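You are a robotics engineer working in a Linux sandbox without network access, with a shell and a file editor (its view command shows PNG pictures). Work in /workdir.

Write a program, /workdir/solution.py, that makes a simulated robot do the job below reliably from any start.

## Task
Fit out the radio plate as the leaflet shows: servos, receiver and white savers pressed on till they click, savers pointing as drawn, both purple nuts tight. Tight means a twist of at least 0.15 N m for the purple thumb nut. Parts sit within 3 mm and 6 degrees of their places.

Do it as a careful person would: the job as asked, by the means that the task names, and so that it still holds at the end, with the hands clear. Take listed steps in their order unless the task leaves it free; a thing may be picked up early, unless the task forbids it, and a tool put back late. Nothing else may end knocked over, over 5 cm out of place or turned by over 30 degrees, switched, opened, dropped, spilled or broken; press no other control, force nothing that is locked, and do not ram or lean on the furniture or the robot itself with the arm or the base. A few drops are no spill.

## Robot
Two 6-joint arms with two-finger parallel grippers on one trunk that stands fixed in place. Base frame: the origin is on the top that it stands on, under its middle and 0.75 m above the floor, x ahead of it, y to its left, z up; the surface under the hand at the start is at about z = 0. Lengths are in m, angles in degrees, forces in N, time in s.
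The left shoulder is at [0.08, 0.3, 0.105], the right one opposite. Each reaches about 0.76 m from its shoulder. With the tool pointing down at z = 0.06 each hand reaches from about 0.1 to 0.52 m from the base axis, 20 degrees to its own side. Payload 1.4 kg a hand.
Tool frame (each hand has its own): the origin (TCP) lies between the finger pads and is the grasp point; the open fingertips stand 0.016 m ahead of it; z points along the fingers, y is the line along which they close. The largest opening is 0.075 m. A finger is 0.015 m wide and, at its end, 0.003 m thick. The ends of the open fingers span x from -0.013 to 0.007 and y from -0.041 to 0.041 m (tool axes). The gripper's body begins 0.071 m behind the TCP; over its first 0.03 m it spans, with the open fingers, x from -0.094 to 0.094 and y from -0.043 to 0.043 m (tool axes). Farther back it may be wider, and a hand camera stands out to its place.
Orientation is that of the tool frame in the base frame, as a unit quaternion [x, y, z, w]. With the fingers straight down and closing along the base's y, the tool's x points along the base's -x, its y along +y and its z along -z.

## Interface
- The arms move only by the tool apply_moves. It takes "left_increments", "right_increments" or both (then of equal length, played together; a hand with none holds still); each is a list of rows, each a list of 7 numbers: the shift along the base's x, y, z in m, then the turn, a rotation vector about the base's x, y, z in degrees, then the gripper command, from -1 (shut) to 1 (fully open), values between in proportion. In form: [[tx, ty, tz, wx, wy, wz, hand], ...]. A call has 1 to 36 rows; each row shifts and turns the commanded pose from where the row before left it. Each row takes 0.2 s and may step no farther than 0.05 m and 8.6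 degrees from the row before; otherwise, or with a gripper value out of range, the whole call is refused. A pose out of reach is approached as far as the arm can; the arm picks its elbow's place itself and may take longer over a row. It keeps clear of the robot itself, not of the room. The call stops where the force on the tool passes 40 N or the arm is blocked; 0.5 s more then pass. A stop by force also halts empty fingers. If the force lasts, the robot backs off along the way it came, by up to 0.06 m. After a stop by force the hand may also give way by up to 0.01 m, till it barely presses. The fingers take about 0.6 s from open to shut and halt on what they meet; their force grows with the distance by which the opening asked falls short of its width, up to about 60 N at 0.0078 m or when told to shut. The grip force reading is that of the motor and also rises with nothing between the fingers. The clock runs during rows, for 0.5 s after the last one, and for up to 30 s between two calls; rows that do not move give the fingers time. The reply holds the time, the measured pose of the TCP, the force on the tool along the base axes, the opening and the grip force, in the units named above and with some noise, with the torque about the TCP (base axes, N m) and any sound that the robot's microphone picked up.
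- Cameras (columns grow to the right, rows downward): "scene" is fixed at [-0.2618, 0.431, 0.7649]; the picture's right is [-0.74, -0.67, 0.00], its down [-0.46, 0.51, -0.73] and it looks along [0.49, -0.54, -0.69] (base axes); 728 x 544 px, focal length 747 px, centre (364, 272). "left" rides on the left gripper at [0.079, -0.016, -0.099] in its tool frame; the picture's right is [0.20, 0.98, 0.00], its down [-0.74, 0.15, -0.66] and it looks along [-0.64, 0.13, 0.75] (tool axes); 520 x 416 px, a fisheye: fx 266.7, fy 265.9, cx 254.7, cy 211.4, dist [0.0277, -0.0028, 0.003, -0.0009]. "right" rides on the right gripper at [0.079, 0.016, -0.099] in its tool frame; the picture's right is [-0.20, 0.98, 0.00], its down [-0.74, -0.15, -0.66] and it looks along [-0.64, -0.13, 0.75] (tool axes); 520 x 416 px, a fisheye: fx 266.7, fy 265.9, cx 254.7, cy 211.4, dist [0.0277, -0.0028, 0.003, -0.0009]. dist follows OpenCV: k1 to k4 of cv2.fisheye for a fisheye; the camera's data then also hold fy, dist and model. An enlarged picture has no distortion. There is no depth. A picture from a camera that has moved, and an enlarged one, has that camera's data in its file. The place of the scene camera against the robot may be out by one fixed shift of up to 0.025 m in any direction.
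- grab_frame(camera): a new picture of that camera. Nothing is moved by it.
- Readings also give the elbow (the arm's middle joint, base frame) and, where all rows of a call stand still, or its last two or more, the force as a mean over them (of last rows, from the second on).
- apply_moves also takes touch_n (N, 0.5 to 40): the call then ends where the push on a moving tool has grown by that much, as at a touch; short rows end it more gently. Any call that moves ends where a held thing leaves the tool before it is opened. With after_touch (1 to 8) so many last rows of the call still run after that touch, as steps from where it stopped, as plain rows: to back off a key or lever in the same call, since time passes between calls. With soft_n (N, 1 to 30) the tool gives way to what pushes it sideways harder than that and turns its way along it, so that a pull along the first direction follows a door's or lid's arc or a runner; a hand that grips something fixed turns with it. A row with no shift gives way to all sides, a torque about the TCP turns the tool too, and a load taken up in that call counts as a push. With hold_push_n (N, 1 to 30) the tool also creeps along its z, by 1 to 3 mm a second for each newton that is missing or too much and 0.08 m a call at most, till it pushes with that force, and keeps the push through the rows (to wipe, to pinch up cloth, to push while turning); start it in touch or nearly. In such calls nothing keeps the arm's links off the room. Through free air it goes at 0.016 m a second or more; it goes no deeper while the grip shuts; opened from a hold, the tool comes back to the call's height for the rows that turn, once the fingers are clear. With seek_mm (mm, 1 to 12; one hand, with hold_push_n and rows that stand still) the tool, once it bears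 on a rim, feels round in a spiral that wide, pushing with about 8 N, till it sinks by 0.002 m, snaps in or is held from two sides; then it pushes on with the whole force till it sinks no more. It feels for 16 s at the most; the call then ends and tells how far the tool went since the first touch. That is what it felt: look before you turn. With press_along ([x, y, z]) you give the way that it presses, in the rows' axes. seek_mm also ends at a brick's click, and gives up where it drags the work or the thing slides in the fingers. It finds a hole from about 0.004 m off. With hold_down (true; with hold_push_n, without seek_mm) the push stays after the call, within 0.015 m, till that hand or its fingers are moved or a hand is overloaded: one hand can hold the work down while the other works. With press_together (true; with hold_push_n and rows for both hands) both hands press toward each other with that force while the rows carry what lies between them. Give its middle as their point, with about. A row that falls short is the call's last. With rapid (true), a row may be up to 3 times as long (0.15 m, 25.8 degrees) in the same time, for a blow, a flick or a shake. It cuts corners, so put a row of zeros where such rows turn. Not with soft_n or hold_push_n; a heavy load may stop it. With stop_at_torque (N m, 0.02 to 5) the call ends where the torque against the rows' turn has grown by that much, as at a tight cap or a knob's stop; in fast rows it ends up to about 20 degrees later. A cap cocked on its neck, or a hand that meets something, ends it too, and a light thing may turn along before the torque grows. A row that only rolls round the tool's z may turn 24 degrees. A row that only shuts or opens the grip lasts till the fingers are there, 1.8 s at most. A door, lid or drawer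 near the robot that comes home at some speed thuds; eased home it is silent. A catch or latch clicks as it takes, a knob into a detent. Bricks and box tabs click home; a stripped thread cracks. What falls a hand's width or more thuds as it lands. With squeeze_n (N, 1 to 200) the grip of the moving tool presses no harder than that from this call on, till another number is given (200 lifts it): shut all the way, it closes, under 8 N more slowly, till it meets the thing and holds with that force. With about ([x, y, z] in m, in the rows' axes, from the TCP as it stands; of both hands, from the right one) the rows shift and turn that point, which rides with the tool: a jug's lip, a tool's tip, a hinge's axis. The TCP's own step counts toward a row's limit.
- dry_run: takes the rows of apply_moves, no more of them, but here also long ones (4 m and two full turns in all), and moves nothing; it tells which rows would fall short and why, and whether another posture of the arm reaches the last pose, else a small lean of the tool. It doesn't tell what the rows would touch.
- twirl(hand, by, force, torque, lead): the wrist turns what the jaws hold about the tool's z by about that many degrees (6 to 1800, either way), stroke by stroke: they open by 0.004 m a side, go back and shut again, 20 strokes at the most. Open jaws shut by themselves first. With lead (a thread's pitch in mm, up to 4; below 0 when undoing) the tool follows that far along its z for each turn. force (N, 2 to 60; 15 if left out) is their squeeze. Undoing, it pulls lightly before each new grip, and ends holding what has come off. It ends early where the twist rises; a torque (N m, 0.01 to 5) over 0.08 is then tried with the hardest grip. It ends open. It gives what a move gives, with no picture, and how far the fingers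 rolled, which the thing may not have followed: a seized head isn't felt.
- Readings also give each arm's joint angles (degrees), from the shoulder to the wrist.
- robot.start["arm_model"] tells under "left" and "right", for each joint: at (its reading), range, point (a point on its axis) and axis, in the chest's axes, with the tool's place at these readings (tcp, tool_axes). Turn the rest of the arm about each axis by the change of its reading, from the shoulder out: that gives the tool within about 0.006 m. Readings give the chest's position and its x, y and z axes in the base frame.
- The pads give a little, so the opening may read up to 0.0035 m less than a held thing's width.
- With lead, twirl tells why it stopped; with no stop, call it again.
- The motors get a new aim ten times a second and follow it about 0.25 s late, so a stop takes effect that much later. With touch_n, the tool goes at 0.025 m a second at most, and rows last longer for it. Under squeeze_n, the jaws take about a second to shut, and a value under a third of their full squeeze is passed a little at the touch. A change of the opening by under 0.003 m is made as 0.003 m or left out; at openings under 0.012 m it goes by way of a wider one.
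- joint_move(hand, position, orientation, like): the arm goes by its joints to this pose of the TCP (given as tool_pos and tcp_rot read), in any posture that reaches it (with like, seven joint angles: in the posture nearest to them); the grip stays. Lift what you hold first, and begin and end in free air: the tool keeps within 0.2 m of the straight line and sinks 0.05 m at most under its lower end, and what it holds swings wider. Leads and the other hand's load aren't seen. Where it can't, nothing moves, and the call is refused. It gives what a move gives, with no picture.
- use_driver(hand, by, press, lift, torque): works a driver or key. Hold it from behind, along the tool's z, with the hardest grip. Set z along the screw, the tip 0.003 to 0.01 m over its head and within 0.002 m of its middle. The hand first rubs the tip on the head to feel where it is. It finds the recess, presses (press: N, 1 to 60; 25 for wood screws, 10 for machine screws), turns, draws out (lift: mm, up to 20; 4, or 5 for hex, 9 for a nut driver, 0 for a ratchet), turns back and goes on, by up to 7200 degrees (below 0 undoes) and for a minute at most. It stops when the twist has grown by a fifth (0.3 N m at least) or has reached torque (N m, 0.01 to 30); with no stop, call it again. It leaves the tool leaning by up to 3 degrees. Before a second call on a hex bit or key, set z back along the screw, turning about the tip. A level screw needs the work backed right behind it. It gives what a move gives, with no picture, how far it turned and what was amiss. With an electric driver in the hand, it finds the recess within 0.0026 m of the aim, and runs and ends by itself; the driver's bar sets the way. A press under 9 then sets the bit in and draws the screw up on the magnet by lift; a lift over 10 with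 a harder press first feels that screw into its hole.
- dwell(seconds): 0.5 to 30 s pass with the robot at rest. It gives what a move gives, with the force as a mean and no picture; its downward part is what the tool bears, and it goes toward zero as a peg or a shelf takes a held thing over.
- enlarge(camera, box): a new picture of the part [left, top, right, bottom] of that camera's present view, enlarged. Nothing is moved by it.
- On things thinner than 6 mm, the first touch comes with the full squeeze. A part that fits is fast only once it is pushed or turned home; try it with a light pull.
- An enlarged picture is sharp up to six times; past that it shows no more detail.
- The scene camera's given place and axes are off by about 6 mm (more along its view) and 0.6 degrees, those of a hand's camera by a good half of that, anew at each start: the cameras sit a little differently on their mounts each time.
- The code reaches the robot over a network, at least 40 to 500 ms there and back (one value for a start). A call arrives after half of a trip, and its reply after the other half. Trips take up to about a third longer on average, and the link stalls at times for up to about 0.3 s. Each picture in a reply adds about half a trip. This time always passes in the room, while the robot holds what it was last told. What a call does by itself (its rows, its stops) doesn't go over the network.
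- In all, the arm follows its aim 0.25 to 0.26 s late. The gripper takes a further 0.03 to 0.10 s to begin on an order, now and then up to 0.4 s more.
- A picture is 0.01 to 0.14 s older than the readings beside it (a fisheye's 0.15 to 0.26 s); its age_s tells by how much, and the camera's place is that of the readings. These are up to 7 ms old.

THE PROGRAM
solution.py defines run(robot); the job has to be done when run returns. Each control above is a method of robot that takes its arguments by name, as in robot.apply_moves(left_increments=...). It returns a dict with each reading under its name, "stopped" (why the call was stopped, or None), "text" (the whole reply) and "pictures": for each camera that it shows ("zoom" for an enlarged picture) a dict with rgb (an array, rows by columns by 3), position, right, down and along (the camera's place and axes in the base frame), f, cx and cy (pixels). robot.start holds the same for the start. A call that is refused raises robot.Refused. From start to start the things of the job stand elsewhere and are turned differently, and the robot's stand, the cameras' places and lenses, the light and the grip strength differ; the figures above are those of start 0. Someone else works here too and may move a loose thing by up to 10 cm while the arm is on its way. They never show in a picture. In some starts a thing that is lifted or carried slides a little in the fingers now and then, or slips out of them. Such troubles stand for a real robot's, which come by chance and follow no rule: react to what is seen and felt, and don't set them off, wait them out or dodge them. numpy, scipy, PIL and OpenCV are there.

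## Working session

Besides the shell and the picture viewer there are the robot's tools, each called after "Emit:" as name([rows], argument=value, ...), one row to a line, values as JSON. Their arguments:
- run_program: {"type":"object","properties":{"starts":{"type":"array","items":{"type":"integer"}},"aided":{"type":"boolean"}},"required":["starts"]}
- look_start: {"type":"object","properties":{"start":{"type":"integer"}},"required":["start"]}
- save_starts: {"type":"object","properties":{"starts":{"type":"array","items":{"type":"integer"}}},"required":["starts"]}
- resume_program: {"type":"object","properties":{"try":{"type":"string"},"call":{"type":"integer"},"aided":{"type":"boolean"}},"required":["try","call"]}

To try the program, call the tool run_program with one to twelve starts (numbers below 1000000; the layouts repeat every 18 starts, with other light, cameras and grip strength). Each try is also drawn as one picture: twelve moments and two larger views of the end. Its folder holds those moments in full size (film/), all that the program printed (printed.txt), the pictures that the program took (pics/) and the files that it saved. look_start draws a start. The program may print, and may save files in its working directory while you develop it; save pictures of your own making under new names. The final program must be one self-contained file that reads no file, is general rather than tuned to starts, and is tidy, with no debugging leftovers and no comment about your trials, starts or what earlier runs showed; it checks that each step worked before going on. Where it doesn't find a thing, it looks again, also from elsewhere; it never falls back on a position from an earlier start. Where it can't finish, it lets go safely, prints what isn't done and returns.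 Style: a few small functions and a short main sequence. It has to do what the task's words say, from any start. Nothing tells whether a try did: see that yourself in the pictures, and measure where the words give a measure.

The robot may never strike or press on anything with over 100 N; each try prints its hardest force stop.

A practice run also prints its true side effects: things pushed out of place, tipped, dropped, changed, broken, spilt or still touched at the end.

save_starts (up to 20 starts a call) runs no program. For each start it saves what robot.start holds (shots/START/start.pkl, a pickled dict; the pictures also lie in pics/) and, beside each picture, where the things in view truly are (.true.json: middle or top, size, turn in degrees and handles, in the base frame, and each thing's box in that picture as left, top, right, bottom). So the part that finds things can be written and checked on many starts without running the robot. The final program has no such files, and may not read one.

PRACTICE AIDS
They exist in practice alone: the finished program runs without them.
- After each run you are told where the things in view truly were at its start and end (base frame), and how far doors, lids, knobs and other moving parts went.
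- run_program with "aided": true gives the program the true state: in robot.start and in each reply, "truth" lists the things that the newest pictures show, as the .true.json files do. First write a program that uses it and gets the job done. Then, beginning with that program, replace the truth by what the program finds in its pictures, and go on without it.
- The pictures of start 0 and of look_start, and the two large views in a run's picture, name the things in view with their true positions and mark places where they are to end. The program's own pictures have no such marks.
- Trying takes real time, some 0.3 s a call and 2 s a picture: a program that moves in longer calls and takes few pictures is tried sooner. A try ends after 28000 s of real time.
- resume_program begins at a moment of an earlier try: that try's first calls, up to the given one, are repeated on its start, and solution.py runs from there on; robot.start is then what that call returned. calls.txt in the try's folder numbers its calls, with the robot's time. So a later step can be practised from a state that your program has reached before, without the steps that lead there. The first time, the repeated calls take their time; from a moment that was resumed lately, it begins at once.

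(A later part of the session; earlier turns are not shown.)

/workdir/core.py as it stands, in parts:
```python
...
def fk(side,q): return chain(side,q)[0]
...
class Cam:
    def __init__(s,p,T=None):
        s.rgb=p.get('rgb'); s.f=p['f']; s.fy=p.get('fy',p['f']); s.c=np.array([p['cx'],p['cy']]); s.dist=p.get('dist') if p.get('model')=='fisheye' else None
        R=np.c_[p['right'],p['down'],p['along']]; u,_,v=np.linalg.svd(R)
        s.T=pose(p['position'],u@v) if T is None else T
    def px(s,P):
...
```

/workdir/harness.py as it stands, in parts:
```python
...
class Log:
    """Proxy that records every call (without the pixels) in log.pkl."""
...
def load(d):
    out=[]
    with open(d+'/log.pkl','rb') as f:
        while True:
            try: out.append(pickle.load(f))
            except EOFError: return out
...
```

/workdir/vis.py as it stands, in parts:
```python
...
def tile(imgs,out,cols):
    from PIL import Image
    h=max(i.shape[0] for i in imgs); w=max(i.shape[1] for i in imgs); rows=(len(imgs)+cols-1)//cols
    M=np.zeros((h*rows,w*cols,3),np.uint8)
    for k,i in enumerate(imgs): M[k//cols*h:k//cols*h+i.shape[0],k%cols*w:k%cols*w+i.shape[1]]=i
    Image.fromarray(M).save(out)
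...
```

View /workdir/tmp/a.png

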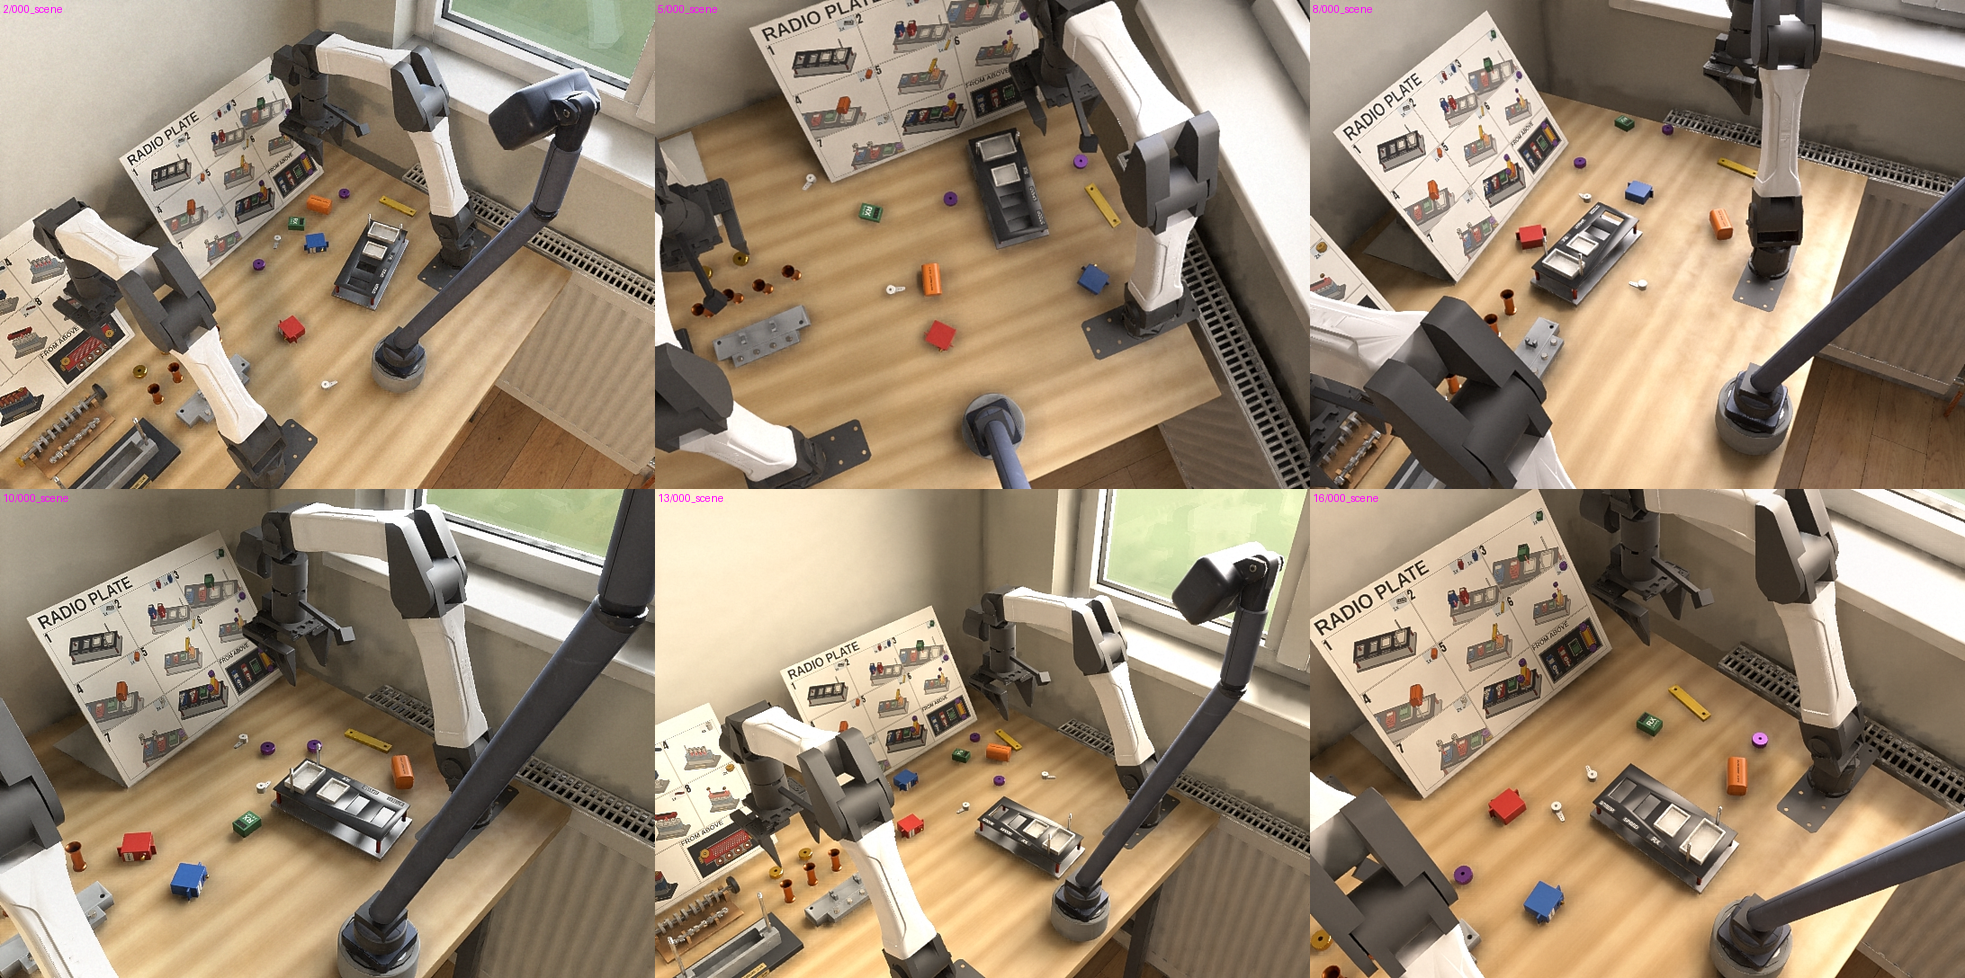

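```bash
cd /workdir && mkdir -p src && cat > src/a_geometry.py <<'E'
"""Fits out the radio plate: servos, receiver, battery, bar, thumb nuts and servo savers.

Models of the parts are matched to the edges in enlarged pictures. The plate serves to calibrate
the arms, and every part is measured in the fingers, against the plate, before it is put in.
"""
from itertools import product

import cv2
import numpy as np
from scipy.spatial import ConvexHull
from scipy.spatial.transform import Rotation

MM, DEG = 0.001, np.pi / 180
X, Y, Z = np.eye(3)


class Setback(Exception):
    """A step did not work out; the part in question is looked for and tried again."""


# ---------------------------------------------------------------- poses

def turn(vector):
    return cv2.Rodrigues(np.asarray(vector, float))[0]


def pose(place=(0, 0, 0), axes=np.eye(3)):
    T = np.eye(4)
    T[:3, :3], T[:3, 3] = axes, place
    return T


def flat(x, y, yaw=0.0, z=0.0):
    return pose((x, y, z), turn(yaw * Z))


def inv(T):
    return pose(-T[:3, :3].T @ T[:3, 3], T[:3, :3].T)


def put(T, points):
    return np.asarray(points) @ T[:3, :3].T + T[:3, 3]


def gap(A, B):
    """The shift and the turn that take pose A to pose B."""
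    return np.r_[B[:3, 3] - A[:3, 3], Rotation.from_matrix(B[:3, :3] @ A[:3, :3].T).as_rotvec()]


def nudge(T, step):
    return pose(T[:3, 3] + step[:3], turn(step[3:]) @ T[:3, :3])


def raised(T, height):
    return pose(T[:3, 3] + height * Z, T[:3, :3])


def turned(T, vector, about):
    return pose(about, turn(vector)) @ pose(-np.asarray(about)) @ T


def norm(vectors):
    return np.linalg.norm(vectors, axis=-1)


def unit(vectors):
    return vectors / (norm(vectors)[..., None] + 1e-12)


def trust(shift_mm, turn_deg):
    """Information matrix of a pose that is known to within these standard deviations."""
    return np.diag(np.r_[np.ones(3) * shift_mm * MM, np.ones(3) * turn_deg * DEG] ** -2.0)


# ---------------------------------------------------------------- kinematics

ARM_BASE = {"left": np.array([0.06, 0.3, 0.105]), "right": np.array([0.06, -0.3, 0.105])}
JOINT_RANGE = np.radians([[-145, 145], [-88, 118], [22, 175], [-88, 88], [2, 178], [-118, 118]])
SHOULDER, UPPER_ARM, FOREARM, WRIST = 0.02, 0.264, np.array([0.245, 0, 0.06]), 0.074
WRIST_TO_TCP = np.array([-0.044, 0, -0.1663])
DOWN = np.diag([-1.0, 1, -1])


def linkage(side, q):
    """Pose of the tool, and a point on each joint's axis with that axis."""
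    base = turn(q[0] * Z)
    upper = base @ turn(q[1] * Y)
    fore = upper @ turn((q[2] - np.pi / 2) * Y)
    wrist = fore @ turn((q[3] - np.pi / 2) * Y)
    hand = wrist @ turn((np.pi / 2 - q[4]) * X) @ turn(-q[5] * Z)
    points = np.cumsum([ARM_BASE[side], SHOULDER * base[:, 0], UPPER_ARM * upper[:, 2], fore @ FOREARM,
                        -WRIST * wrist[:, 2], np.zeros(3)], axis=0)
    axes = np.array([Z, base[:, 1], base[:, 1], base[:, 1], -wrist[:, 0], -hand[:, 2]])
    return pose(points[5] + hand @ WRIST_TO_TCP, hand @ DOWN), points, axes


def tool_at(side, q):
    return linkage(side, q)[0]


def jacobian(side, q):
    T, points, axes = linkage(side, q)
    return np.vstack([np.cross(axes, T[:3, 3] - points).T, axes.T])


def joints_for(side, T):
    """Joint angles for a tool pose; out of reach, the elbow comes out straight and so out of range."""
    hand = T[:3, :3] @ DOWN
    centre = T[:3, 3] - hand @ WRIST_TO_TCP - ARM_BASE[side]
    swing = np.arctan2(centre[1], centre[0])
    M = turn(-swing * Z) @ hand
    pitch = np.arctan2(M[0, 2], M[2, 2])
    out = np.hypot(centre[0], centre[1]) - SHOULDER + WRIST * np.sin(pitch)
    up = centre[2] + WRIST * np.cos(pitch)
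    a, b, d = UPPER_ARM, np.hypot(FOREARM[0], FOREARM[2]), np.hypot(out, up)
    at_shoulder, at_elbow, sideways = np.arccos(np.clip(
        [(a * a + d * d - b * b) / (2 * a * d), (a * a + b * b - d * d) / (2 * a * b), -M[1, 2]], -1, 1))
    shoulder = np.arctan2(out, up) - at_shoulder
    elbow = np.pi - at_elbow + np.arctan2(FOREARM[2], FOREARM[0])
    return np.array([swing, shoulder, elbow, pitch + np.pi - shoulder - elbow, sideways,
                     -np.arctan2(M[1, 0], M[1, 1])])


E
cat > src/b_shapes.py <<'E'
# ---------------------------------------------------------------- models (sizes in mm)

def rectangle(x, y, half_x, half_y):
    return np.array([x, y]) + np.array([[-1, -1], [1, -1], [1, 1], [-1, 1]]) * [half_x, half_y]


def circle(x, y, radius, count=48, start=0.0, end=None):
    a = np.linspace(start, 2 * np.pi if end is None else end, count, endpoint=end is not None)
    return np.c_[x + radius * np.cos(a), y + radius * np.sin(a)]


class Shape:
    """Convex solids, and points along their edges, each with its direction and its two faces' normals."""

    def __init__(self, spacing):
        self.spacing, self.axes = spacing, np.eye(3)
        self.corners, self.planes, self.edges = [], [], np.zeros((0, 14))

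    def line(self, a, b, face, other_face, crease, weight):
        length = norm(np.subtract(b, a))
        count = max(1, int(np.ceil(length / self.spacing - 0.3)))
        points = np.linspace(a, b, 2 * count + 1)[1::2] @ self.axes.T * MM
        rest = np.r_[(np.array([np.subtract(b, a) / length, face, other_face]) @ self.axes.T).ravel(),
                     crease, weight * min(1, length / count / self.spacing)]
        self.edges = np.vstack([self.edges, np.c_[points, np.tile(rest, (count, 1))]])

    def rim(self, outline, z, weight, up=1, out=1):
        for a, b in zip(outline, np.roll(outline, -1, 0)) if weight else ():
            along = unit(b - a)
            self.line([*a, z], [*b, z], up * Z, [out * along[1], -out * along[0], 0], True, weight)

    def loft(self, low, high, weight, creases=True):
        """The solid between two outlines in space, with the edges that join them."""
        faces = unit(np.cross(np.roll(high, -1, 0) - low, high - np.roll(low, -1, 0)))
        faces *= np.sign(faces[0] @ (low[0] - low.mean(0)))
        for a, b, face, other in zip(low, high, faces, np.roll(faces, 1, 0)):
            self.line(a, b, face, other, creases and face @ other < 0.5, weight)
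        every = max(1, len(low) // 16)
        self.corners.append(np.vstack([low[::every], high[::every]]) @ self.axes.T * MM)
        self.planes.append(np.unique(ConvexHull(self.corners[-1]).equations.round(7), axis=0))
        return faces

    def prism(self, outline, bottom, top, top_weight=1.0, foot_weight=1.0, side_weight=1.0):
        self.rim(outline, top, top_weight)
        self.rim(outline, bottom, foot_weight, up=-1)
        self.loft(*(np.c_[outline, np.full(len(outline), z)] for z in (bottom, top)), side_weight)
        return self

    @property
    def hull(self):
        return np.vstack(self.corners)

    @property
    def middle(self):
        return (self.hull.min(0) + self.hull.max(0)) / 2


DECK, STUD_TOP = 39.5, 90.0


def plate_shape():
    shape = Shape(2.5)
    shape.prism(rectangle(0, 0, 100, 47.8), 0, 7.8, 0.5, 0.3, 0.3)
    shape.prism(rectangle(0, 0, 96, 44), DECK - 2.5, DECK, 1, 0, 0)
    for x in (-74, -30):
        shape.rim(rectangle(x, 0, 10.3, 20.35), DECK, 0.7, out=-1)
    for x, half_x, half_y, top in ((14, 16.4, 21.45, 47.2), (66, 18.1, 29.6, 50.3)):
        shape.prism(rectangle(x, 0, half_x, half_y), DECK, top, 1.5, 1.5, 1.5)
        shape.rim(rectangle(x, 0, half_x - 2.9, half_y - 2.9), top, 0.5, out=-1)
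    for y in (-35, 35):
        shape.prism(circle(66, y, 2.5, 24), DECK, STUD_TOP - 2, 0, 0)
    return shape


def servo_shape():
    shape = Shape(1.0).prism(rectangle(0, 0, 10, 20), 0, 37.7)
    for y in (-23, 23):
        shape.prism(rectangle(0, y, 9.75, 4), 25.9, 28.3)
    shape.prism(circle(0, -10, 6.7), 37.7, 39.9, 0.7, 0, 0.7)
    shape.prism(circle(0, -10, 2.7, 24), 39.9, 43.8, 2, 1, 2)
    shape.rim(rectangle(0, 10.65, 9.9, 6.25), 37.7, 1.5)
    return shape


def receiver_shape():
    shape = Shape(1.0).prism(rectangle(0, 0, 12.9, 17.9), 0, 16.7)
    shape.rim(rectangle(0, 10.9, 10.2, 4.2), 16.7, 2)
    return shape


def battery_shape():
    shape = Shape(1.2)
    shape.axes = turn(np.pi / 2 * X)
    corners = [circle(x, z, 6.9, 8, k * np.pi / 2, (k + 1) * np.pi / 2)
               for k, (x, z) in enumerate(np.roll(rectangle(0, 14.4, 7.5, 7.5), 2, 0))]
    return shape.prism(np.vstack(corners), -26, 26)


def bar_shape():
    shape = Shape(1.2).prism(rectangle(0, 0, 8.5, 43.7), 0, 7.5)
    for y in (-35, 35):
        shape.rim(circle(0, y, 2.75, 24), 7.5, 3, out=-1)
        shape.rim(circle(0, y, 2.75, 24), 0, 3, up=-1, out=-1)
    return shape


def nut_shape():
    shape = Shape(0.8).prism(circle(0, 0, 11.9), 5, 15).prism(circle(0, 0, 6.5), 0, 5, 0)
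    shape.rim(circle(0, 0, 2.65, 24), 15, 3, out=-1)
    shape.rim(circle(0, 0, 2.65, 24), 0, 3, up=-1, out=-1)
    return shape


def saver_shape():
    shape = Shape(0.7).prism(circle(0, 0, 7.5), 0, 12)
    shape.prism(np.vstack([circle(0, -20.85, 3, 9, np.pi, 2 * np.pi), [[4.5, -5], [-4.5, -5]]]), 0, 3.45)
    shape.rim(circle(0, 0, 2.3, 24), 12, 2, out=-1)
    for y in (-12.9, -16.9, -20.85):
        shape.rim(circle(0, y, 0.85, 8), 3.45, 2, out=-1)
    return shape


FINGERTIP = 16 * MM
FINGER_SECTIONS = ((16, 5.2, -7, 0.1, 2.9), (-10.9, 5.3, -26.8, 0.1, 7.6), (-40, 5.6, -57.5, 3.1, 19.5),
                   (-71, 6, -90, 3.1, 28))  # z, front, back, inner and outer face


def finger_sections(opening, sign):
    return [np.array([[x, sign * (opening / MM / 2 + y), z]
                      for x, y in ((front, inner), (front, outer), (back, outer), (back, inner))])
            for z, front, back, inner, outer in FINGER_SECTIONS]


def fingers_shape(opening):
    shape = Shape(1.0)
    for sign in (1, -1):
        tip, middle, root, _ = finger_sections(opening, sign)
        faces = shape.loft(tip, middle, 1, creases=False)
        shape.loft(middle, root, 0.7, creases=False)
        for a, b, face in zip(tip, np.roll(tip, -1, 0), faces):
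            shape.line(a, b, face, Z, False, 3)
    return shape


PLATE = plate_shape()


E
cat > src/c_vision.py <<'E'
# ---------------------------------------------------------------- matching models to pictures

def given_pose(picture):
    u, _, v = np.linalg.svd(np.c_[picture["right"], picture["down"], picture["along"]])
    return pose(picture["position"], u @ v)


class View:
    """A picture with its lens and the camera's pose."""

    def __init__(self, picture, camera_pose):
        self.rgb, self.pose = picture["rgb"], camera_pose
        self.focal = np.array([picture["f"], picture.get("fy", picture["f"])])
        self.centre = np.array([picture["cx"], picture["cy"]])
        self.size = np.array(self.rgb.shape[1::-1])
        self.fisheye = np.r_[picture["dist"][::-1], 1] if picture.get("model") == "fisheye" else None
        root = np.sqrt(cv2.GaussianBlur(self.rgb.astype(np.float32), (0, 0), 0.9) + 6)
        red, green, blue, light = *root.transpose(2, 0, 1), root.mean(2)
        self.tones = np.dstack([light, 18 * (red - green) / light, 18 * (blue - (red + green) / 2) / light])
        self.edge_maps = {}

    @property
    def eye(self):
        return self.pose[:3, 3]

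    def pixels(self, points):
        local = (np.asarray(points) - self.eye) @ self.pose[:3, :3]
        if self.fisheye is None:
            return local[..., :2] / np.maximum(local[..., 2:], 1e-6) * self.focal + self.centre
        angle = np.arctan2(norm(local[..., :2]), local[..., 2])[..., None]
        return unit(local[..., :2]) * angle * np.polyval(self.fisheye, angle ** 2) * self.focal + self.centre

    def ray(self, pixel):
        off = (np.asarray(pixel) - self.centre) / self.focal
        if self.fisheye is None:
            return self.pose[:3, :3] @ unit(np.r_[off, 1])
        angle = norm(off)
        for _ in range(5):
            angle = norm(off) / np.polyval(self.fisheye, angle ** 2)
        return self.pose[:3, :3] @ np.r_[unit(off) * np.sin(angle), np.cos(angle)]

    def on_level(self, pixel, z):
        ray = self.ray(pixel)
        return self.eye + ray * (z - self.eye[2]) / min(ray[2], -1e-3)

    def inside(self, pixels):
        return np.all((pixels > 3) & (pixels < self.size - 4), axis=-1)

    def edge_map(self, scale):
        """For twelve directions, how clearly an edge runs across each, at a coarser scale."""
        if scale not in self.edge_maps:
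            small = cv2.resize(cv2.GaussianBlur(self.tones, (0, 0), 0.5 * scale), None, fx=1 / scale, fy=1 / scale,
                               interpolation=cv2.INTER_AREA)
            gx, gy = cv2.Sobel(small, -1, 1, 0) / 8, cv2.Sobel(small, -1, 0, 1) / 8
            maps = np.array([norm(gx * np.cos(a) + gy * np.sin(a)) for a in np.arange(12) * np.pi / 12], np.float32)
            maps = np.maximum(maps - 0.7 * np.roll(maps, 6, 0), 0)
            self.edge_maps[scale] = maps / (maps + 0.6)
        return self.edge_maps[scale]


def hidden(points, eye, shape):
    """Which points the shape's solids hide from the eye, all in the shape's frame."""
    result = np.zeros(len(points), bool)
    for planes in shape.planes:
        rate = (eye - points) @ planes[:, :3].T + 1e-12
        crossing = -(points @ planes[:, :3].T + planes[:, 3]) / rate
        result |= np.where(rate < 0, crossing, 0).max(1).clip(0) < np.where(rate > 0, crossing, 1).min(1).clip(None, 1)
    return result


def visible_edges(shape, T, view, screens=()):
    """Points on the edges that show: their places, pixels, directions in the picture, and weights."""
    eye, edges = put(inv(T), view.eye), shape.edges
    facing = [((eye - edges[:, :3]) * edges[:, k:k + 3]).sum(1) > 0 for k in (6, 9)]
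    outline = facing[0] != facing[1]
    weights = edges[:, 13] * np.where(outline, 1, 0.5 * (facing[0] & facing[1]) * edges[:, 12])
    edges, weights = edges[weights > 0], weights[weights > 0]
    points = put(T, edges[:, :3])
    pixels = view.pixels(points)
    keep = view.inside(pixels) & ~hidden(edges[:, :3] + (edges[:, 6:9] + edges[:, 9:12]) * 0.25 * MM, eye, shape)
    for screen, screen_pose in screens:
        keep &= ~hidden(put(inv(screen_pose), points), put(inv(screen_pose), view.eye), screen)
    along = unit(view.pixels(points + 1e-4 * edges[:, 3:6] @ T[:3, :3].T) - pixels)
    return points[keep], pixels[keep], along[keep], weights[keep]


def nearest_edges(view, pixels, along, spread):
    """How far across each expected edge the picture's edge lies, and how clear that is."""
    reach = int(2.5 * spread) + 3
    steps = np.arange(-reach, reach + 1.0)
    line = pixels[:, None] + steps[:, None] * (along[:, None, ::-1] * [-1, 1])
    profile = sum(cv2.remap(view.tones, (line + k * along[:, None]).astype(np.float32), None, cv2.INTER_LINEAR,
                            borderMode=cv2.BORDER_REPLICATE) for k in (-1.5, 0, 1.5)) / 3
    slope = norm(profile[:, 2:] - profile[:, :-2]) / 2
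    before, here, after = slope[:, :-2], slope[:, 1:-1], slope[:, 2:]
    clear = np.where((here >= before) & (here > after), here ** 2 / (here ** 2 + 0.13), 0)
    offsets = steps[2:-2] + np.clip(0.5 * (before - after) / np.minimum(before - 2 * here + after, -1e-6), -0.5, 0.5)
    best = np.arange(len(pixels)), (clear * np.exp(-0.5 * (steps[2:-2] / spread) ** 2)).argmax(1)
    return offsets[best], clear[best]


class Match:
    """A model's pose, drawn to the edges of pictures from `start`; `prior` tells how well `expected` is known."""

    def __init__(self, sightings, start, prior, expected=None, screens=(), spreads=(7, 4.5, 3, 2, 1.4, 1.2, 1.2)):
        self.pose, self.score, self.support, self.info = start, 0.0, 0.0, prior
        for spread in spreads:
            rows = [self.compare(shape, view, screens, spread) for shape, view in sightings]
            slopes, offsets, clear, weights = (np.concatenate(column) for column in zip(*rows))
            if weights.sum() < 8:
                self.score = 0.0
                return
            pull, step = prior @ gap(self.pose, start if expected is None else expected), np.zeros(6)
            for _ in range(5):
                w = weights * clear / (1 + ((offsets - slopes @ step) / (0.6 * spread)) ** 2) ** 2 / (1.5 * spread) ** 2
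                self.info = slopes.T @ (slopes * w[:, None]) + prior
                step = np.linalg.solve(self.info, slopes.T @ (w * offsets) + pull)
            self.pose, self.support = nudge(self.pose, step), weights.sum()
            self.score = (weights * clear * np.exp(-0.5 * (offsets - slopes @ step) ** 2)).sum() / self.support

    def compare(self, shape, view, screens, spread):
        points, pixels, along, weights = visible_edges(shape, self.pose, view, screens)
        if not len(points):
            return np.zeros((0, 6)), weights, weights, weights
        across = along[:, ::-1] * [-1, 1]
        slopes = np.stack([((view.pixels(points + 1e-5 * axis) - pixels) * across).sum(1) / 1e-5 for axis in (X, Y, Z)], 1)
        offsets, clear = nearest_edges(view, pixels, along, spread)
        return np.c_[slopes, np.cross(points - self.pose[:3, 3], slopes)], offsets, clear, weights


def slide(shape, T, view, reach, scale, screens=()):
    """Slides the model's edges over the picture: the best overlap, and the pixel where its middle then lies."""
    _, pixels, along, weights = visible_edges(shape, T, view, screens)
    middle, maps, r = view.pixels(put(T, shape.middle)), view.edge_map(scale), int(reach / scale) + 1
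    if weights.sum() < 8:
        return 0.0, middle
    directions = np.round(np.arctan2(along[:, 0], -along[:, 1]) / np.pi * 12).astype(int) % 12
    cells, index = np.unique(np.c_[directions, ((pixels + 0.5) / scale).astype(int)], axis=0, return_inverse=True)
    height, width = maps.shape[1:]
    total = np.zeros((2 * r + 1, 2 * r + 1), np.float32)
    for (direction, x, y), weight in zip(cells, np.bincount(index.ravel(), weights)):
        window = maps[direction, max(0, y - r):y + r + 1, max(0, x - r):x + r + 1]
        total[max(0, r - y):, max(0, r - x):][:window.shape[0], :window.shape[1]] += weight * window
    y, x = np.unravel_index(total.argmax(), total.shape)
    return total[y, x] / (weights.sum() + 10), middle + (np.array([x, y]) - r) * scale


E
cat > tmp/t0.py <<'E'
import sys; sys.path.insert(0,'/workdir')
exec(''.join(open(f'/workdir/src/{n}.py').read() for n in('a_geometry','b_shapes','c_vision')))
import core,time
rng=np.random.default_rng(0)
for _ in range(3):
    q=np.radians([10,20,90,50,90,0])+rng.normal(0,.3,6)
    T=tool_at('right',q); print(np.abs(T-core.fk('right',q)).max(),np.abs(joints_for('right',T)-q).max())
t=time.time(); [joints_for('right',T) for _ in range(1000)]; print(time.time()-t)
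t=time.time(); [tool_at('right',q) for _ in range(1000)]; print(time.time()-t)
t=time.time(); [fingers_shape(.03) for _ in range(10)]; print(time.time()-t)
for f in (plate_shape,servo_shape,receiver_shape,battery_shape,bar_shape,nut_shape,saver_shape): s=f(); print(f.__name__,len(s.edges),s.middle.round(4))
E
python3 tmp/t0.py; cat tmp/f1.py | head -40
```

```text
0.0 2.220446049250313e-16
0.0 5.551115123125783e-16
1.3877787807814457e-17 7.771561172376096e-16
0.022803306579589844
0.049457550048828125
0.015582561492919922
plate_shape 2196 [0.    0.    0.044]
servo_shape 994 [0.     0.     0.0219]
receiver_shape 376 [0.     0.     0.0084]
battery_shape 1568 [0.     0.     0.0144]
bar_shape 468 [0.     0.     0.0038]
nut_shape 1200 [0.     0.     0.0075]
saver_shape 1261 [ 0.     -0.0082  0.006 ]
import sys,glob; sys.path.insert(0,'/workdir')
from refine import *; from harness import *; from shapes import *
np.set_printoptions(precision=1,suppress=True,linewidth=200)
G=[]
for d in sorted(glob.glob('runs/009*'))+['runs/008_start1']:
    L=load(d); PI=pics(d)
    for side in('right','left'):
        cs=[]
        for a,b in zip(L,L[1:]):
            if b[1]=='note:finger' and b[2]['side']==side and b[2]['w']>0.005:
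                c=Cam(rgb(PI[a[0]])); c.T=inv(b[2]['Tr'])@c.T; c.F=feature(c.rgb); c.w=b[2]['w']*1000; cs.append(c)
        T0=pose([0.0795,0.0165*(1 if side=='right' else -1),-0.100],Rotation.from_matrix([c.T[:3,:3] for c in cs]).mean().as_matrix())
        for c in cs: c.T=T0
        G.append(dict(d=d,side=side,cams=cs[:3],T=np.eye(4)))
info=np.diag([1/.004**2]*3+[1/(.3*DEG)**2]*3)
p=dict(FINGER); free=[k for k in p if k not in('z0',)]
def lin(g,p,sg,dp=False):
    A=[];B=[];o=[];ws=[];sc=[]
    for cam in g['cams']:
        S=finger_shape(cam.w,p); i,outl=seen(S,g['T'],cam); W,uv,t,n=across(S,g['T'],cam,i); off,q=match(cam.F,uv,t,n,sg); J=jac(cam,W,n,g['T'][:3,3])
        A.append(J);o.append(off);ws.append(S.w[i]*q/(1+(off/sg)**2)**2/(1.5*sg)**2); sc.append((S.w[i]*q*np.exp(-.5*off**2/2)).sum()/S.w[i].sum())
        if dp:
            D=[]
            for k in free:
                for h in(1e-3,-1e-3):
                    S2=finger_shape(cam.w,{**p,k:p[k]+h})
                    if S2.P.shape==S.P.shape: break
                D.append((((S2.P-S.P)[i]/h)*J[:,:3]).sum(1))
            B.append(np.array(D).T)
    return [np.concatenate(x) if x else None for x in(A,B,o,ws)]+[np.mean(sc)]
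for g in G:
    c=g['cams'][0]; S=finger_shape(c.w,p); best=None
    for al in (-8,0,8):
        T=pose(c.T[:3,2]*al*MM)
        for sc,sh,m in shifts(S,T,c,80,best=1):
            T=nudge(T,np.r_[c.T[:3,:2]@sh/c.f*0.125,0,0,0]); r=fit(S,T,[c],info,np.eye(4))
            if best is None or r[1]>best[1]: best=r
    g['T']=best[0]
for sg in (12,10,8,8,6,6,4,4,3,3,2,2,2,2):
    Hs=np.eye(len(free))/3.**2; gs=np.zeros(len(free)); sc=[]
```

```bash
cd /workdir && cat > src/d_arm.py <<'E'
# ---------------------------------------------------------------- one arm with its camera

FULL_OPENING = 0.075
JOINT_PLAY = np.radians([0.4, 1.1, 1.1, 0.95, 0.9, 0.75])  # how far friction lets a joint trail its command


class Arm:
    """Works in true poses: the joints' offsets are allowed for, and so is their friction."""

    def __init__(self, robot, side):
        self.robot, self.side, self.reply = robot, side, robot.start
        self.offsets, self.opening = np.zeros(6), FULL_OPENING
        self.lead = np.array([-JOINT_PLAY, np.zeros(6), JOINT_PLAY])
        self.aim = self.read_pose = self.pose_in(robot.start)
        self.lens = robot.start["pictures"][side]
        self.given_mount = self.mount = inv(self.read_pose) @ given_pose(self.lens)

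    def pose_in(self, reply):
        return pose(reply[self.side + "_tool_pos"], Rotation.from_quat(reply[self.side + "_tcp_rot"]).as_matrix())

    def call(self, control, **arguments):
        self.reply = getattr(self.robot, control)(**arguments)
        self.read_pose = self.pose_in(self.reply)
        return self.reply

    @property
    def joints(self):
        return joints_for(self.side, self.read_pose) + self.offsets

    @property
    def tool(self):
        return tool_at(self.side, self.joints)

    @property
    def width(self):
        return self.reply[self.side + "_width"]

    def send(self, commands, **options):
        """Plays joint commands as rows; tells whether all of them ran."""
        rows = []
        for q in commands:
            step = gap(self.aim, tool_at(self.side, q - self.offsets))
            count = int(max(norm(step[:3]) / 0.045, norm(step[3:]) / (8 * DEG))) + 1
            rows += [[*step[:3] / count, *step[3:] / count / DEG, 2 * self.opening / FULL_OPENING - 1]] * count
            self.aim = nudge(self.aim, step)
        for first in range(0, len(rows), 36):
            if self.call("apply_moves", **{self.side + "_increments": rows[first:first + 36]}, **options)["stopped"]:
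                return False
        return True

    def follow(self, path, **options):
        """Moves through true joint angles, each joint's command leading by its play."""
        way = np.sign((np.diff([self.joints, *path], axis=0) / (0.04 * DEG)).round()).astype(int)
        commands = [q + self.lead[w + 1, range(6)] for q, w in zip(path, way)]
        return self.send(commands + commands[-1:] * 2, **options)

    def settle(self, T, tolerance=0.3 * MM, tries=6):
        """Corrects the joints, learning their play, till the tool is at T."""
        goal = joints_for(self.side, T)
        for _ in range(tries):
            before, error = self.joints, gap(self.tool, T)
            if norm(error[:3]) < tolerance and norm(error[3:]) < tolerance / 0.06:
                return True
            self.follow([goal])
            trail = joints_for(self.side, self.aim) + self.offsets - self.joints
            for j, way in enumerate(np.sign(((goal - before) / (0.04 * DEG)).round()).astype(int)):
                if way:
                    self.lead[way + 1, j] = trail[j]
        return False


E
cat > build.py <<'E'
import glob
open('/workdir/sol.py','w').write(''.join(open(f).read() for f in sorted(glob.glob('/workdir/src/*.py'))).rstrip()+'\n')
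E
python3 build.py
cat > solution.py <<'E'
import sys; sys.path.insert(0,'/workdir')
from sol import *
from harness import Log
np.set_printoptions(precision=2,suppress=True,linewidth=200)
def line(A,T,n=None):
    a=A.joints; b=joints_for(A.side,T); n=n or int(np.abs(b-a).max()/DEG/5)+2
    return [a+(b-a)*t for t in np.linspace(0,1,n+1)[1:]]
def still(A,n=2): return [[0,0,0,0,0,0,2*A.opening/.075-1]]*n
def where(A,tag):
    b=joints_for(A.side,A.aim)
    A.send([b+np.array([.5,-1,1,-1.2,1.2,1])*DEG*a*(-1)**i for i,a in enumerate(np.linspace(1.6,0.3,10)) for _ in range(2)]+[b]*3)
    print(tag,'aim->read',gap(A.aim,A.read_pose)/np.r_[[MM]*3,[DEG]*3],(A.joints-b)/DEG)
def run(robot):
    robot=Log(robot); A=Arm(robot,'right'); rng=np.random.default_rng(1)
    where(A,'start')
    T=pose([0.3,-0.3,0.14],DOWN)
    r=A.call('joint_move',hand='right',position=list(T[:3,3]),orientation=list(Rotation.from_matrix(T[:3,:3]).as_quat())); print(r['text'][:300]); A.aim=T
    where(A,'joint_move')
    for k in range(14):
        T=nudge(pose([0.3,-0.3,0.135],DOWN),np.r_[rng.normal(0,1,3)*[.03,.05,.005],0,0,rng.normal(0,.6)]) if k%2==0 else nudge(T,np.r_[rng.normal(0,.0015,3),rng.normal(0,.01,3)])
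        A.follow(line(A,T,None if k%2==0 else 1)); out=[]
        for i in range(6):
            g=gap(A.tool,T); out.append('%.2f/%.2f'%(norm(g[:3])/MM,norm(g[3:])/DEG))
            if A.settle(T,tries=1): break
        print(k,*out,(A.joints-joints_for('right',T))/DEG,A.lead[0]/DEG,A.lead[2]/DEG)
    A.opening=0
    T=pose([0.36,0.-0.3,0.05],DOWN); A.follow(line(A,T)); A.settle(T)
    A.follow([joints_for('right',raised(T,-k*.005)) for k in range(1,12)],touch_n=6); print(A.reply['text'])
    p=A.read_pose
    A.call('apply_moves',right_increments=still(A,4)); print(A.read_pose[:3,3]/MM,A.reply['right_contact_force'])
    A.aim=p; A.send([joints_for('right',raised(p,.04))]*2); where(A,'after touch, aim=read assumed')
E
```

```text
(no output)
```

Emit:
run_program(starts=[0])

```text
start 0: the program ran to its end; ended at 160 s after 102 calls; force stops 0; side effects: none; picture: runs/010_start0/film.png
truly, at the start (base frame, m): radio plate middle [0.155, -0.12, 0.045], turned -65.0 degrees; orange battery pack middle [0.278, -0.219, 0.015], turned -4.0 degrees; yellow battery bar middle [0.352, -0.147, 0.004], turned -64.0 degrees; blue servo middle [0.379, 0.07, 0.01], turned -31.0 degrees; white servo saver middle [0.065, 0.061, 0.006], turned -52.0 degrees; red servo middle [0.166, 0.069, 0.01], turned 44.0 degrees; white servo saver middle [0.328, -0.083, 0.006], turned 131.0 degrees; green receiver middle [0.277, -0.029, 0.009], turned -9.0 degrees; purple thumb nut middle [0.332, -0.217, 0.008], turned -94.0 degrees; purple thumb nut middle [0.368, -0.332, 0.008], turned 101.0 degrees; intake trumpet middle [0.355, 0.271, 0.021], turned -90.0 degrees; intake trumpet middle [0.359, 0.323, 0.021], turned -90.0 degrees; brass thumb nut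 middle [0.42, 0.295, 0.008], turned -90.0 degrees; intake trumpet middle [0.359, 0.219, 0.021], turned -90.0 degrees; brass thumb nut middle [0.42, 0.36, 0.008], turned -90.0 degrees; intake trumpet middle [0.355, 0.375, 0.021], turned -90.0 degrees
truly, at the end (base frame, m): radio plate middle [0.155, -0.12, 0.045], turned -65.0 degrees; orange battery pack middle [0.278, -0.219, 0.015], turned -4.0 degrees; yellow battery bar middle [0.352, -0.147, 0.004], turned -64.0 degrees; blue servo middle [0.379, 0.07, 0.01], turned -31.0 degrees; white servo saver middle [0.065, 0.061, 0.006], turned -52.0 degrees; red servo middle [0.166, 0.069, 0.01], turned 44.0 degrees; white servo saver middle [0.328, -0.083, 0.006], turned 131.0 degrees; green receiver middle [0.277, -0.029, 0.009], turned -9.0 degrees; purple thumb nut middle [0.332, -0.217, 0.008], turned -94.0 degrees; purple thumb nut middle [0.368, -0.332, 0.008], turned 101.0 degrees; intake trumpet middle [0.355, 0.271, 0.021], turned -90.0 degrees; intake trumpet middle [0.359, 0.323, 0.021], turned -90.0 degrees; brass thumb nut middle [0.42, 0.295, 0.008], turned -90.0 degrees; intake trumpet middle [0.359, 0.219, 0.021], turned -90.0 degrees; brass thumb nut middle [0.42, 0.36, 0.008], turned -90.0 degrees; intake trumpet middle [0.355, 0.375, 0.021], turned -90.0 degrees
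0.34 -0.77 -1.26 -0.5  -0.78 -0.66] [0.46 0.55 0.7  0.83 0.61 0.63]
6 2.26/0.56 2.36/0.21 2.20/0.29 1.91/0.24 2.00/0.29 1.70/0.21 [ 0.15 -0.15 -0.13  0.19 -0.07  0.33] [-1.41 -0.77 -0.95 -1.39 -0.43 -2.79] [0.46 1.56 1.4  0.46 0.4  0.63]
7 2.46/1.09 3.94/1.16 1.25/0.50 0.85/0.51 0.44/0.21 1.14/0.38 [ 0.02  0.06 -0.14  0.2  -0.24  0.01] [-1.01 -0.44 -0.95 -1.5  -0.27 -2.36] [ 0.15  1.23  0.94 -0.37  0.46  0.01]
8 4.43/0.42 3.85/0.57 2.18/0.33 1.42/0.92 1.74/1.35 3.17/0.69 [-0.09  0.02  0.   -0.03 -0.23 -0.05] [-0.31 -0.73 -1.5  -0.43 -0.28 -0.89] [0.48 0.86 0.41 0.88 0.56 0.59]
9 0.56/0.40 0.43/0.16 0.70/0.35 0.21/0.19 [-0.09 -0.02 -0.    0.01 -0.03  0.1 ] [-0.11 -0.63 -1.33 -0.31 -0.28 -0.89] [0.33 0.71 0.36 0.65 0.65 0.65]
10 1.49/0.12 1.19/0.26 0.93/0.23 0.57/0.30 0.52/0.17 0.97/0.23 [-0.08 -0.08  0.12 -0.04  0.11  0.06] [ 0.   -0.63 -1.24 -0.27 -0.27 -0.92] [0.28 0.94 0.5  0.5  0.65 0.32]
11 2.02/0.69 1.00/0.55 0.82/0.41 0.97/0.34 0.83/0.43 0.46/0.31 [ 0.01  0.03 -0.02  0.13 -0.13  0.19] [-0.43 -1.   -1.12 -0.35 -0.43 -0.55] [0.28 0.86 0.34 0.64 0.56 0.41]
12 1.80/0.23 1.32/0.30 1.41/0.16 0.58/0.24 0.53/0.24 1.04/0.11 [-0.    0.14  0.24 -0.15 -0.06  0.1 ] [-0.06 -0.81 -1.33 -0.31 -0.07 -0.82] [0.13 0.9  0.43 0.79 0.61 0.42]
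13 0.54/0.68 0.65/0.68 0.66/0.62 0.68/0.28 1.12/0.55 1.76/0.45 [ 0.04 -0.02  0.   -0.13  0.08 -0.07] [-0.35 -0.88 -1.32 -0.48 -0.89 -0.51] [0.1  0.71 0.6  0.62 0.61 0.23]
t: 152.0
left_tool_pos: [0.3971, 0.2925, 0.1135]
left_tcp_rot: [-0.004, 1.0, -0.009, -0.006]
left_contact_force: [-0.1, 0.4, -0.3]
left_moment: [0.0, 0.01, 0.0]
left_width: 0.0749
left_finger_force: 0.1
left_joint angles: [0.6, 25.1, 0.0, 76.6, 79.0, 89.0, 1.0]
left_elbow: [0.1919, 0.2991, 0.344]
right_tool_pos: [0.3596, -0.2997, 0.0158]
right_tcp_rot: [0.002, 1.0, 0.002, -0.001]
right_contact_force: [-0.6, 0.0, 2.0]
right_moment: [0.0, -0.03, 0.02]
right_width: 0.0
right_finger_force: 46.2
right_joint angles: [0.0, 20.2, 0.0, 106.2, 53.8, 89.8, 0.1]
right_elbow: [0.171, -0.2999, 0.3531]
right joints allow a turn about the tool's z of: [120.0, -120.0]
chest position: [-0.0001, 0.0, 0.1053]
chest axes: [[1.0, 0.0, 0.0], [0.0, 1.0, 0.0], [0.0, 0.0, 1.0]]
stopped in row 10 (right hand): the force on the tool changed by as much as was asked; the commanded pose now lies on the row's line, as far along as the tool got
[ 359.5 -299.9   15.9] [-0.9, 1.1, 0.5]
after touch, aim=read assumed aim->read [-2.1  -0.2  -0.7  -0.23  0.92  0.  ] [ 0.08  0.44 -0.25  0.72  0.23  0.08]
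```

```bash
cd /workdir && head -c 2600 runs/010_start0/printed.txt | grep -v '^left\|^right'
```

```text
start aim->read [-0.8  -0.4  -2.3  -0.    0.46  0.  ] [-0.06  0.23  0.28 -0.05  0.   -0.06]
t: 6.4
ri
joint_move aim->read [-0.4   0.3  -1.4   0.11  0.34  0.11] [ 0.01  0.21  0.16 -0.03 -0.11 -0.1 ]
0 1.42/0.29 2.64/0.90 1.78/0.41 0.90/0.53 1.63/0.42 2.13/0.53 [-0.21  0.06 -0.26 -0.05 -0.01 -0.08] [ 0.04 -1.04 -0.97 -0.56 -0.43 -0.46] [0.4  0.67 0.83 0.75 0.67 0.7 ]
1 1.49/0.33 0.16/0.16 [ 0.08 -0.03  0.04 -0.05  0.14  0.01] [-0.04 -1.04 -0.97 -0.51 -0.57 -0.47] [0.4  0.7  0.79 0.75 0.67 0.7 ]
2 0.49/0.53 0.68/0.35 0.67/0.12 0.85/0.33 0.40/0.17 0.41/0.15 [-0.07 -0.02 -0.16  0.18  0.    0.06] [ 0.06 -1.14 -0.82 -0.5  -0.62 -0.47] [0.33 0.54 0.79 0.59 0.67 0.6 ]
3 1.36/0.25 1.17/0.26 1.38/0.17 1.01/0.23 1.34/0.23 0.46/0.18 [-0.12 -0.02  0.09 -0.07 -0.03 -0.02] [ 0.06 -1.05 -1.17 -0.4  -0.25 -0.45] [0.6  0.39 0.61 0.55 0.55 0.63]
4 1.80/0.26 1.51/0.47 0.31/0.26 0.32/0.13 0.20/0.06 [ 0.03  0.02 -0.   -0.02  0.    0.09] [-0.7  -0.96 -1.26 -0.4  -0.78 -0.97] [0.6  0.38 0.61 0.88 0.55 0.63]
5 0.80/0.19 0.59/0.38 1.25/0.56 0.65/0.30 0.40/0.13 0.31/0.13 [ 0.08  0.03 -0.06  0.06  0.04  0.01] [-0.34 -0.77 -1.26 -0.5  -0.78 -0.66] [0.46 0.55 0.7  0.83 0.61 0.63]
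6 2.26/0.56 2.36/0.21 2.20/0.29 1.91/0.24 2.00/0.29 1.70/0.21 [ 0.15 -0.15 -0.13  0.19 -0.07  0.33] [-1.41 -0.77 -0.95 -1.39 -0.43 -2.79] [0.46 1.56 1.4  0.46 0.4  0.63]
7 2.46/1.09 3.94/1.16 1.25/0.50 0.85/0.51 0.44/0.21 1.14/0.38 [ 0.02  0.06 -0.14  0.2  -0.24  0.01] [-1.01 -0.44 -0.95 -1.5  -0.27 -2.36] [ 0.15  1.23  0.94 -0.37  0.46  0.01]
8 4.43/0.42 3.85/0.57 2.18/0.33 1.42/0.92 1.74/1.35 3.17/0.69 [-0.09  0.02  0.   -0.03 -0.23 -0.05] [-0.31 -0.73 -1.5  -0.43 -0.28 -0.89] [0.48 0.86 0.41 0.88 0.56 0.59]
9 0.56/0.40 0.43/0.16 0.70/0.35 0.21/0.19 [-0.09 -0.02 -0.    0.01 -0.03  0.1 ] [-0.11 -0.63 -1.33 -0.31 -0.28 -0.89] [0.33 0.71 0.36 0.65 0.65 0.65]
10 1.49/0.12 1.19/0.26 0.93/0.23 0.57/0.30 0.52/0.17 0.97/0.23 [-0.08 -0.08  0.12 -0.04  0.11  0.06] [ 0.   -0.63 -1.24 -0.27 -0.27 -0.92] [0.28 0.94 0.5  0.5  0.65 0.32]
11 2.02/0.69 1.00/0.55 0.82/0.41 0.97/0.34 0.83/0.43 0.46/0.31 [ 0.01  0.03 -0.02  0.13 -0.13  0.19] [-0.43 -1.   -1.12 -0.35 -0.43 -0.55] [0.28 0.86 0.34 0.64 0.56 0.41]
12 1.80/0.23 1.32/0.30 1.41/0.16 0.58/0.24 0.53/0.24 1.04/0.11 [-0.    0.14  0.24 -0.15 -0.06  0.1 ] [-0.06 -0.81 -1.33 -0.31 -0.07 
```

```bash
cd /workdir && cat > tmp/j2.py <<'E'
import sys; sys.path.insert(0,'/workdir')
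from sol import *; from harness import load
np.set_printoptions(precision=2,suppress=True,linewidth=220,formatter={'float':lambda x:'%6.2f'%x})
L=load(sys.argv[1]); tr=lambda r:pose(r['right_tool_pos'],Rotation.from_quat(r['right_tcp_rot']).as_matrix())
aim=tr(L[0][3]); pc=pq=joints_for('right',aim)
for n,name,k,r in L[1:]:
    if name=='joint_move': aim=pose(k['position'],Rotation.from_quat(k['orientation']).as_matrix())
    elif name=='apply_moves':
        for row in k['right_increments']: aim=nudge(aim,np.r_[row[:3],np.radians(row[3:6])])
    else: continue
    c=joints_for('right',aim); q=joints_for('right',tr(r))
    if int(sys.argv[2])<=n<int(sys.argv[3]): print('%3d'%n,'%5.1f'%r['t'],'dc',(c-pc)/DEG,'dq',(q-pq)/DEG,'c-q',(c-q)/DEG,[x[:30] for x in r if ' ' in x and not x.startswith(('left','right_','chest','right joints'))])
    pc,pq=c,q
E
python3 tmp/j2.py runs/010_start0 4 12;  python3 tmp/j2.py runs/010_start0 36 58
```

```text
  4  14.9 dc [  2.45  -1.61   2.40  -1.73   0.00  47.60] dq [  1.96  -0.80   1.53  -1.26  -0.05  46.74] c-q [  0.48  -1.02   0.71  -0.44   0.16   0.96] []
  5  16.2 dc [ -0.00   2.20  -2.20   1.90   0.90   0.00] dq [  0.01   0.57  -0.35   0.84   0.40   0.12] c-q [  0.47   0.61  -1.13   0.61   0.66   0.84] []
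  6  17.5 dc [  0.07  -2.20  -0.03  -1.90  -1.80   0.09] dq [ -0.05  -0.36   0.10  -0.74  -0.55   0.21] c-q [  0.58  -1.23  -1.26  -0.55  -0.59   0.73] []
  7  18.8 dc [  0.11  -0.13  -0.13   1.56   1.56  -1.59] dq [  0.25  -0.38  -0.06   0.12   0.40  -0.22] c-q [  0.44  -0.98  -1.33   0.90   0.58  -0.65] []
  8  20.1 dc [ -0.98   1.84  -0.07   0.28  -1.25   1.48] dq [ -0.36  -0.00  -0.16   0.43  -0.25   0.21] c-q [ -0.17   0.86  -1.24   0.75  -0.43   0.62] []
  9  21.4 dc [  0.84   0.25   2.43  -1.45   1.16  -1.37] dq [  0.28   0.44   0.36  -0.14   0.08  -0.30] c-q [  0.40   0.67   0.83  -0.56   0.66  -0.46] []
 10  22.7 dc [ -0.62  -1.84  -2.34   0.55   0.08   1.27] dq [ -0.26  -0.13  -0.53  -0.06   0.07   0.11] c-q [  0.04  -1.04  -0.97   0.05   0.67   0.70] []
 11  23.9 dc [  0.51   2.14   0.97   0.72  -1.43  -1.30] dq [  0.31   0.18  -0.12   0.10  -0.20  -0.05] c-q [  0.24   0.92   0.12   0.67  -0.56  -0.54] []
 36  59.9 dc [ -0.46   0.03   0.52  -0.04  -0.57   1.59] dq [ -0.07  -0.00   0.02   0.01  -0.11   0.29] c-q [  0.09   0.54   0.59  -0.40   0.10   0.64] []
 37  61.1 dc [  0.47   0.03   0.08  -0.06   0.55  -0.62] dq [  0.02  -0.01   0.04  -0.02   0.00  -0.12] c-q [  0.54   0.58   0.63  -0.43   0.65   0.14] []
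 38  62.5 dc [  0.07   0.04   0.04  -0.03   0.10   0.64] dq [  0.15   0.07  -0.02   0.03   0.14   0.15] c-q [  0.46   0.55   0.70  -0.50   0.61   0.63] []
 39  65.3 dc [ -5.36   9.91 -10.98  -1.05  -1.67 -41.27] dq [ -4.36   9.45  -8.81  -1.15  -0.40 -39.35] c-q [ -0.54   1.01  -1.47  -0.40  -0.66  -1.29] []
 40  66.6 dc [ -0.00   0.00  -0.00   1.33   1.39  -0.00] dq [  0.02   0.33  -0.53   0.47   0.21  -0.24] c-q [ -0.56   0.68  -0.95   0.46   0.52  -1.06] []
 41  67.9 dc [ -0.22   0.13   1.96  -1.33  -1.39  -0.39] dq [ -0.03  -0.07   0.15  -0.19  -0.23  -0.03] c-q [ -0.75   0.87   0.86  -0.67  -0.64  -1.42] []
 42  69.2 dc [ -0.19   0.19   0.16  -0.18   1.30  -0.36] dq [ -0.01   0.00   0.03  -0.01   0.16  -0.01] c-q [ -0.93   1.06   1.00  -0.84   0.50  -1.78] []
 43  70.4 dc [ -0.18   0.19   0.14  -0.17  -1.16  -0.36] dq [ -0.01  -0.02   0.05  -0.04  -0.16  -0.01] c-q [ -1.10   1.28   1.09  -0.97  -0.50  -2.12] []
 44  71.7 dc [ -0.17   0.22   0.09  -0.13   1.14  -0.34] dq [ -0.01   0.09  -0.08   0.11   0.23  -0.01] c-q [ -1.26   1.41   1.27  -1.20   0.40  -2.46] []
 45  73.0 dc [ -0.16   0.13   0.18  -0.23  -1.00  -0.34] dq [ -0.01  -0.02   0.05  -0.04  -0.16  -0.01] c-q [ -1.41   1.56   1.40  -1.39  -0.43  -2.79] []
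 46  74.3 dc [  2.40   0.39   0.18  -0.42   1.85   3.70] dq [  0.91   0.30   0.88  -0.71   2.06   0.59] c-q [  0.08   1.65   0.70  -1.10  -0.64   0.32] []
 47  75.7 dc [ -1.87   0.00  -2.34   1.85  -0.84  -3.41] dq [ -0.50   0.34  -0.66   1.11  -0.68  -0.42] c-q [ -1.29   1.31  -0.98  -0.36  -0.80  -2.66] []
 48  77.0 dc [  1.87  -2.33  -0.04  -1.85  -0.36   3.41] dq [  0.28   0.02  -0.11  -0.59  -0.24   0.52] c-q [  0.30  -1.03  -0.91  -1.62  -0.92   0.22] []
 49  78.3 dc [ -1.75  -0.26   2.38  -0.23  -0.13  -3.29] dq [ -0.28  -0.78   0.52  -0.55  -0.46  -0.54] c-q [ -1.17  -0.51   0.94  -1.30  -0.59  -2.53] []
 50  79.6 dc [  1.59   2.34  -2.31   1.26   1.33   2.89] dq [  0.24   0.54  -0.40   0.33   0.51   0.34] c-q [  0.17   1.29  -0.97  -0.37   0.23   0.02] []
 51  80.9 dc [ -1.47  -1.83  -0.06   0.36  -1.00  -2.75] dq [ -0.28  -0.10  -0.08   0.27  -0.50  -0.37] c-q [ -1.01  -0.44  -0.95  -0.28  -0.27  -2.36] []
 52  82.2 dc [  1.34   1.80   0.97  -1.30   0.82   2.55] dq [  0.18   0.13  -0.12  -0.08   0.09   0.18] c-q [  0.15   1.23   0.14  -1.50   0.46   0.01] []
 53  87.3 dc [-12.84 -17.58  16.83   1.20  -1.44  91.11] dq [-12.15 -15.50  16.28  -0.83  -0.37  90.42] c-q [ -0.53  -0.84   0.68   0.54  -0.61   0.70] []
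 54  88.6 dc [  1.17   0.00  -1.89  -0.37   0.00  -0.00] dq [  0.34   0.04  -0.02  -0.02   0.11   0.23] c-q [  0.29  -0.88  -1.19   0.18  -0.72   0.47] []
 55  89.9 dc [  0.14  -0.45  -0.24   0.55  -0.45   0.46] dq [  0.17  -0.34  -0.03   0.02  -0.21   0.42] c-q [  0.26  -0.99  -1.40   0.71  -0.96   0.51] []
 56  91.2 dc [ -1.31  -0.10  -0.21   0.53  -0.24   0.04] dq [ -0.74  -0.22  -0.07   0.25  -0.69   0.10] c-q [ -0.31  -0.88  -1.54   0.99  -0.51   0.45] []
 57  92.5 dc [  1.28   2.22  -0.14   0.28   1.42  -2.87] dq [  0.51   0.46  -0.18   0.42   0.32  -1.52] c-q [  0.46   0.88  -1.50   0.84   0.59  -0.89] []
```

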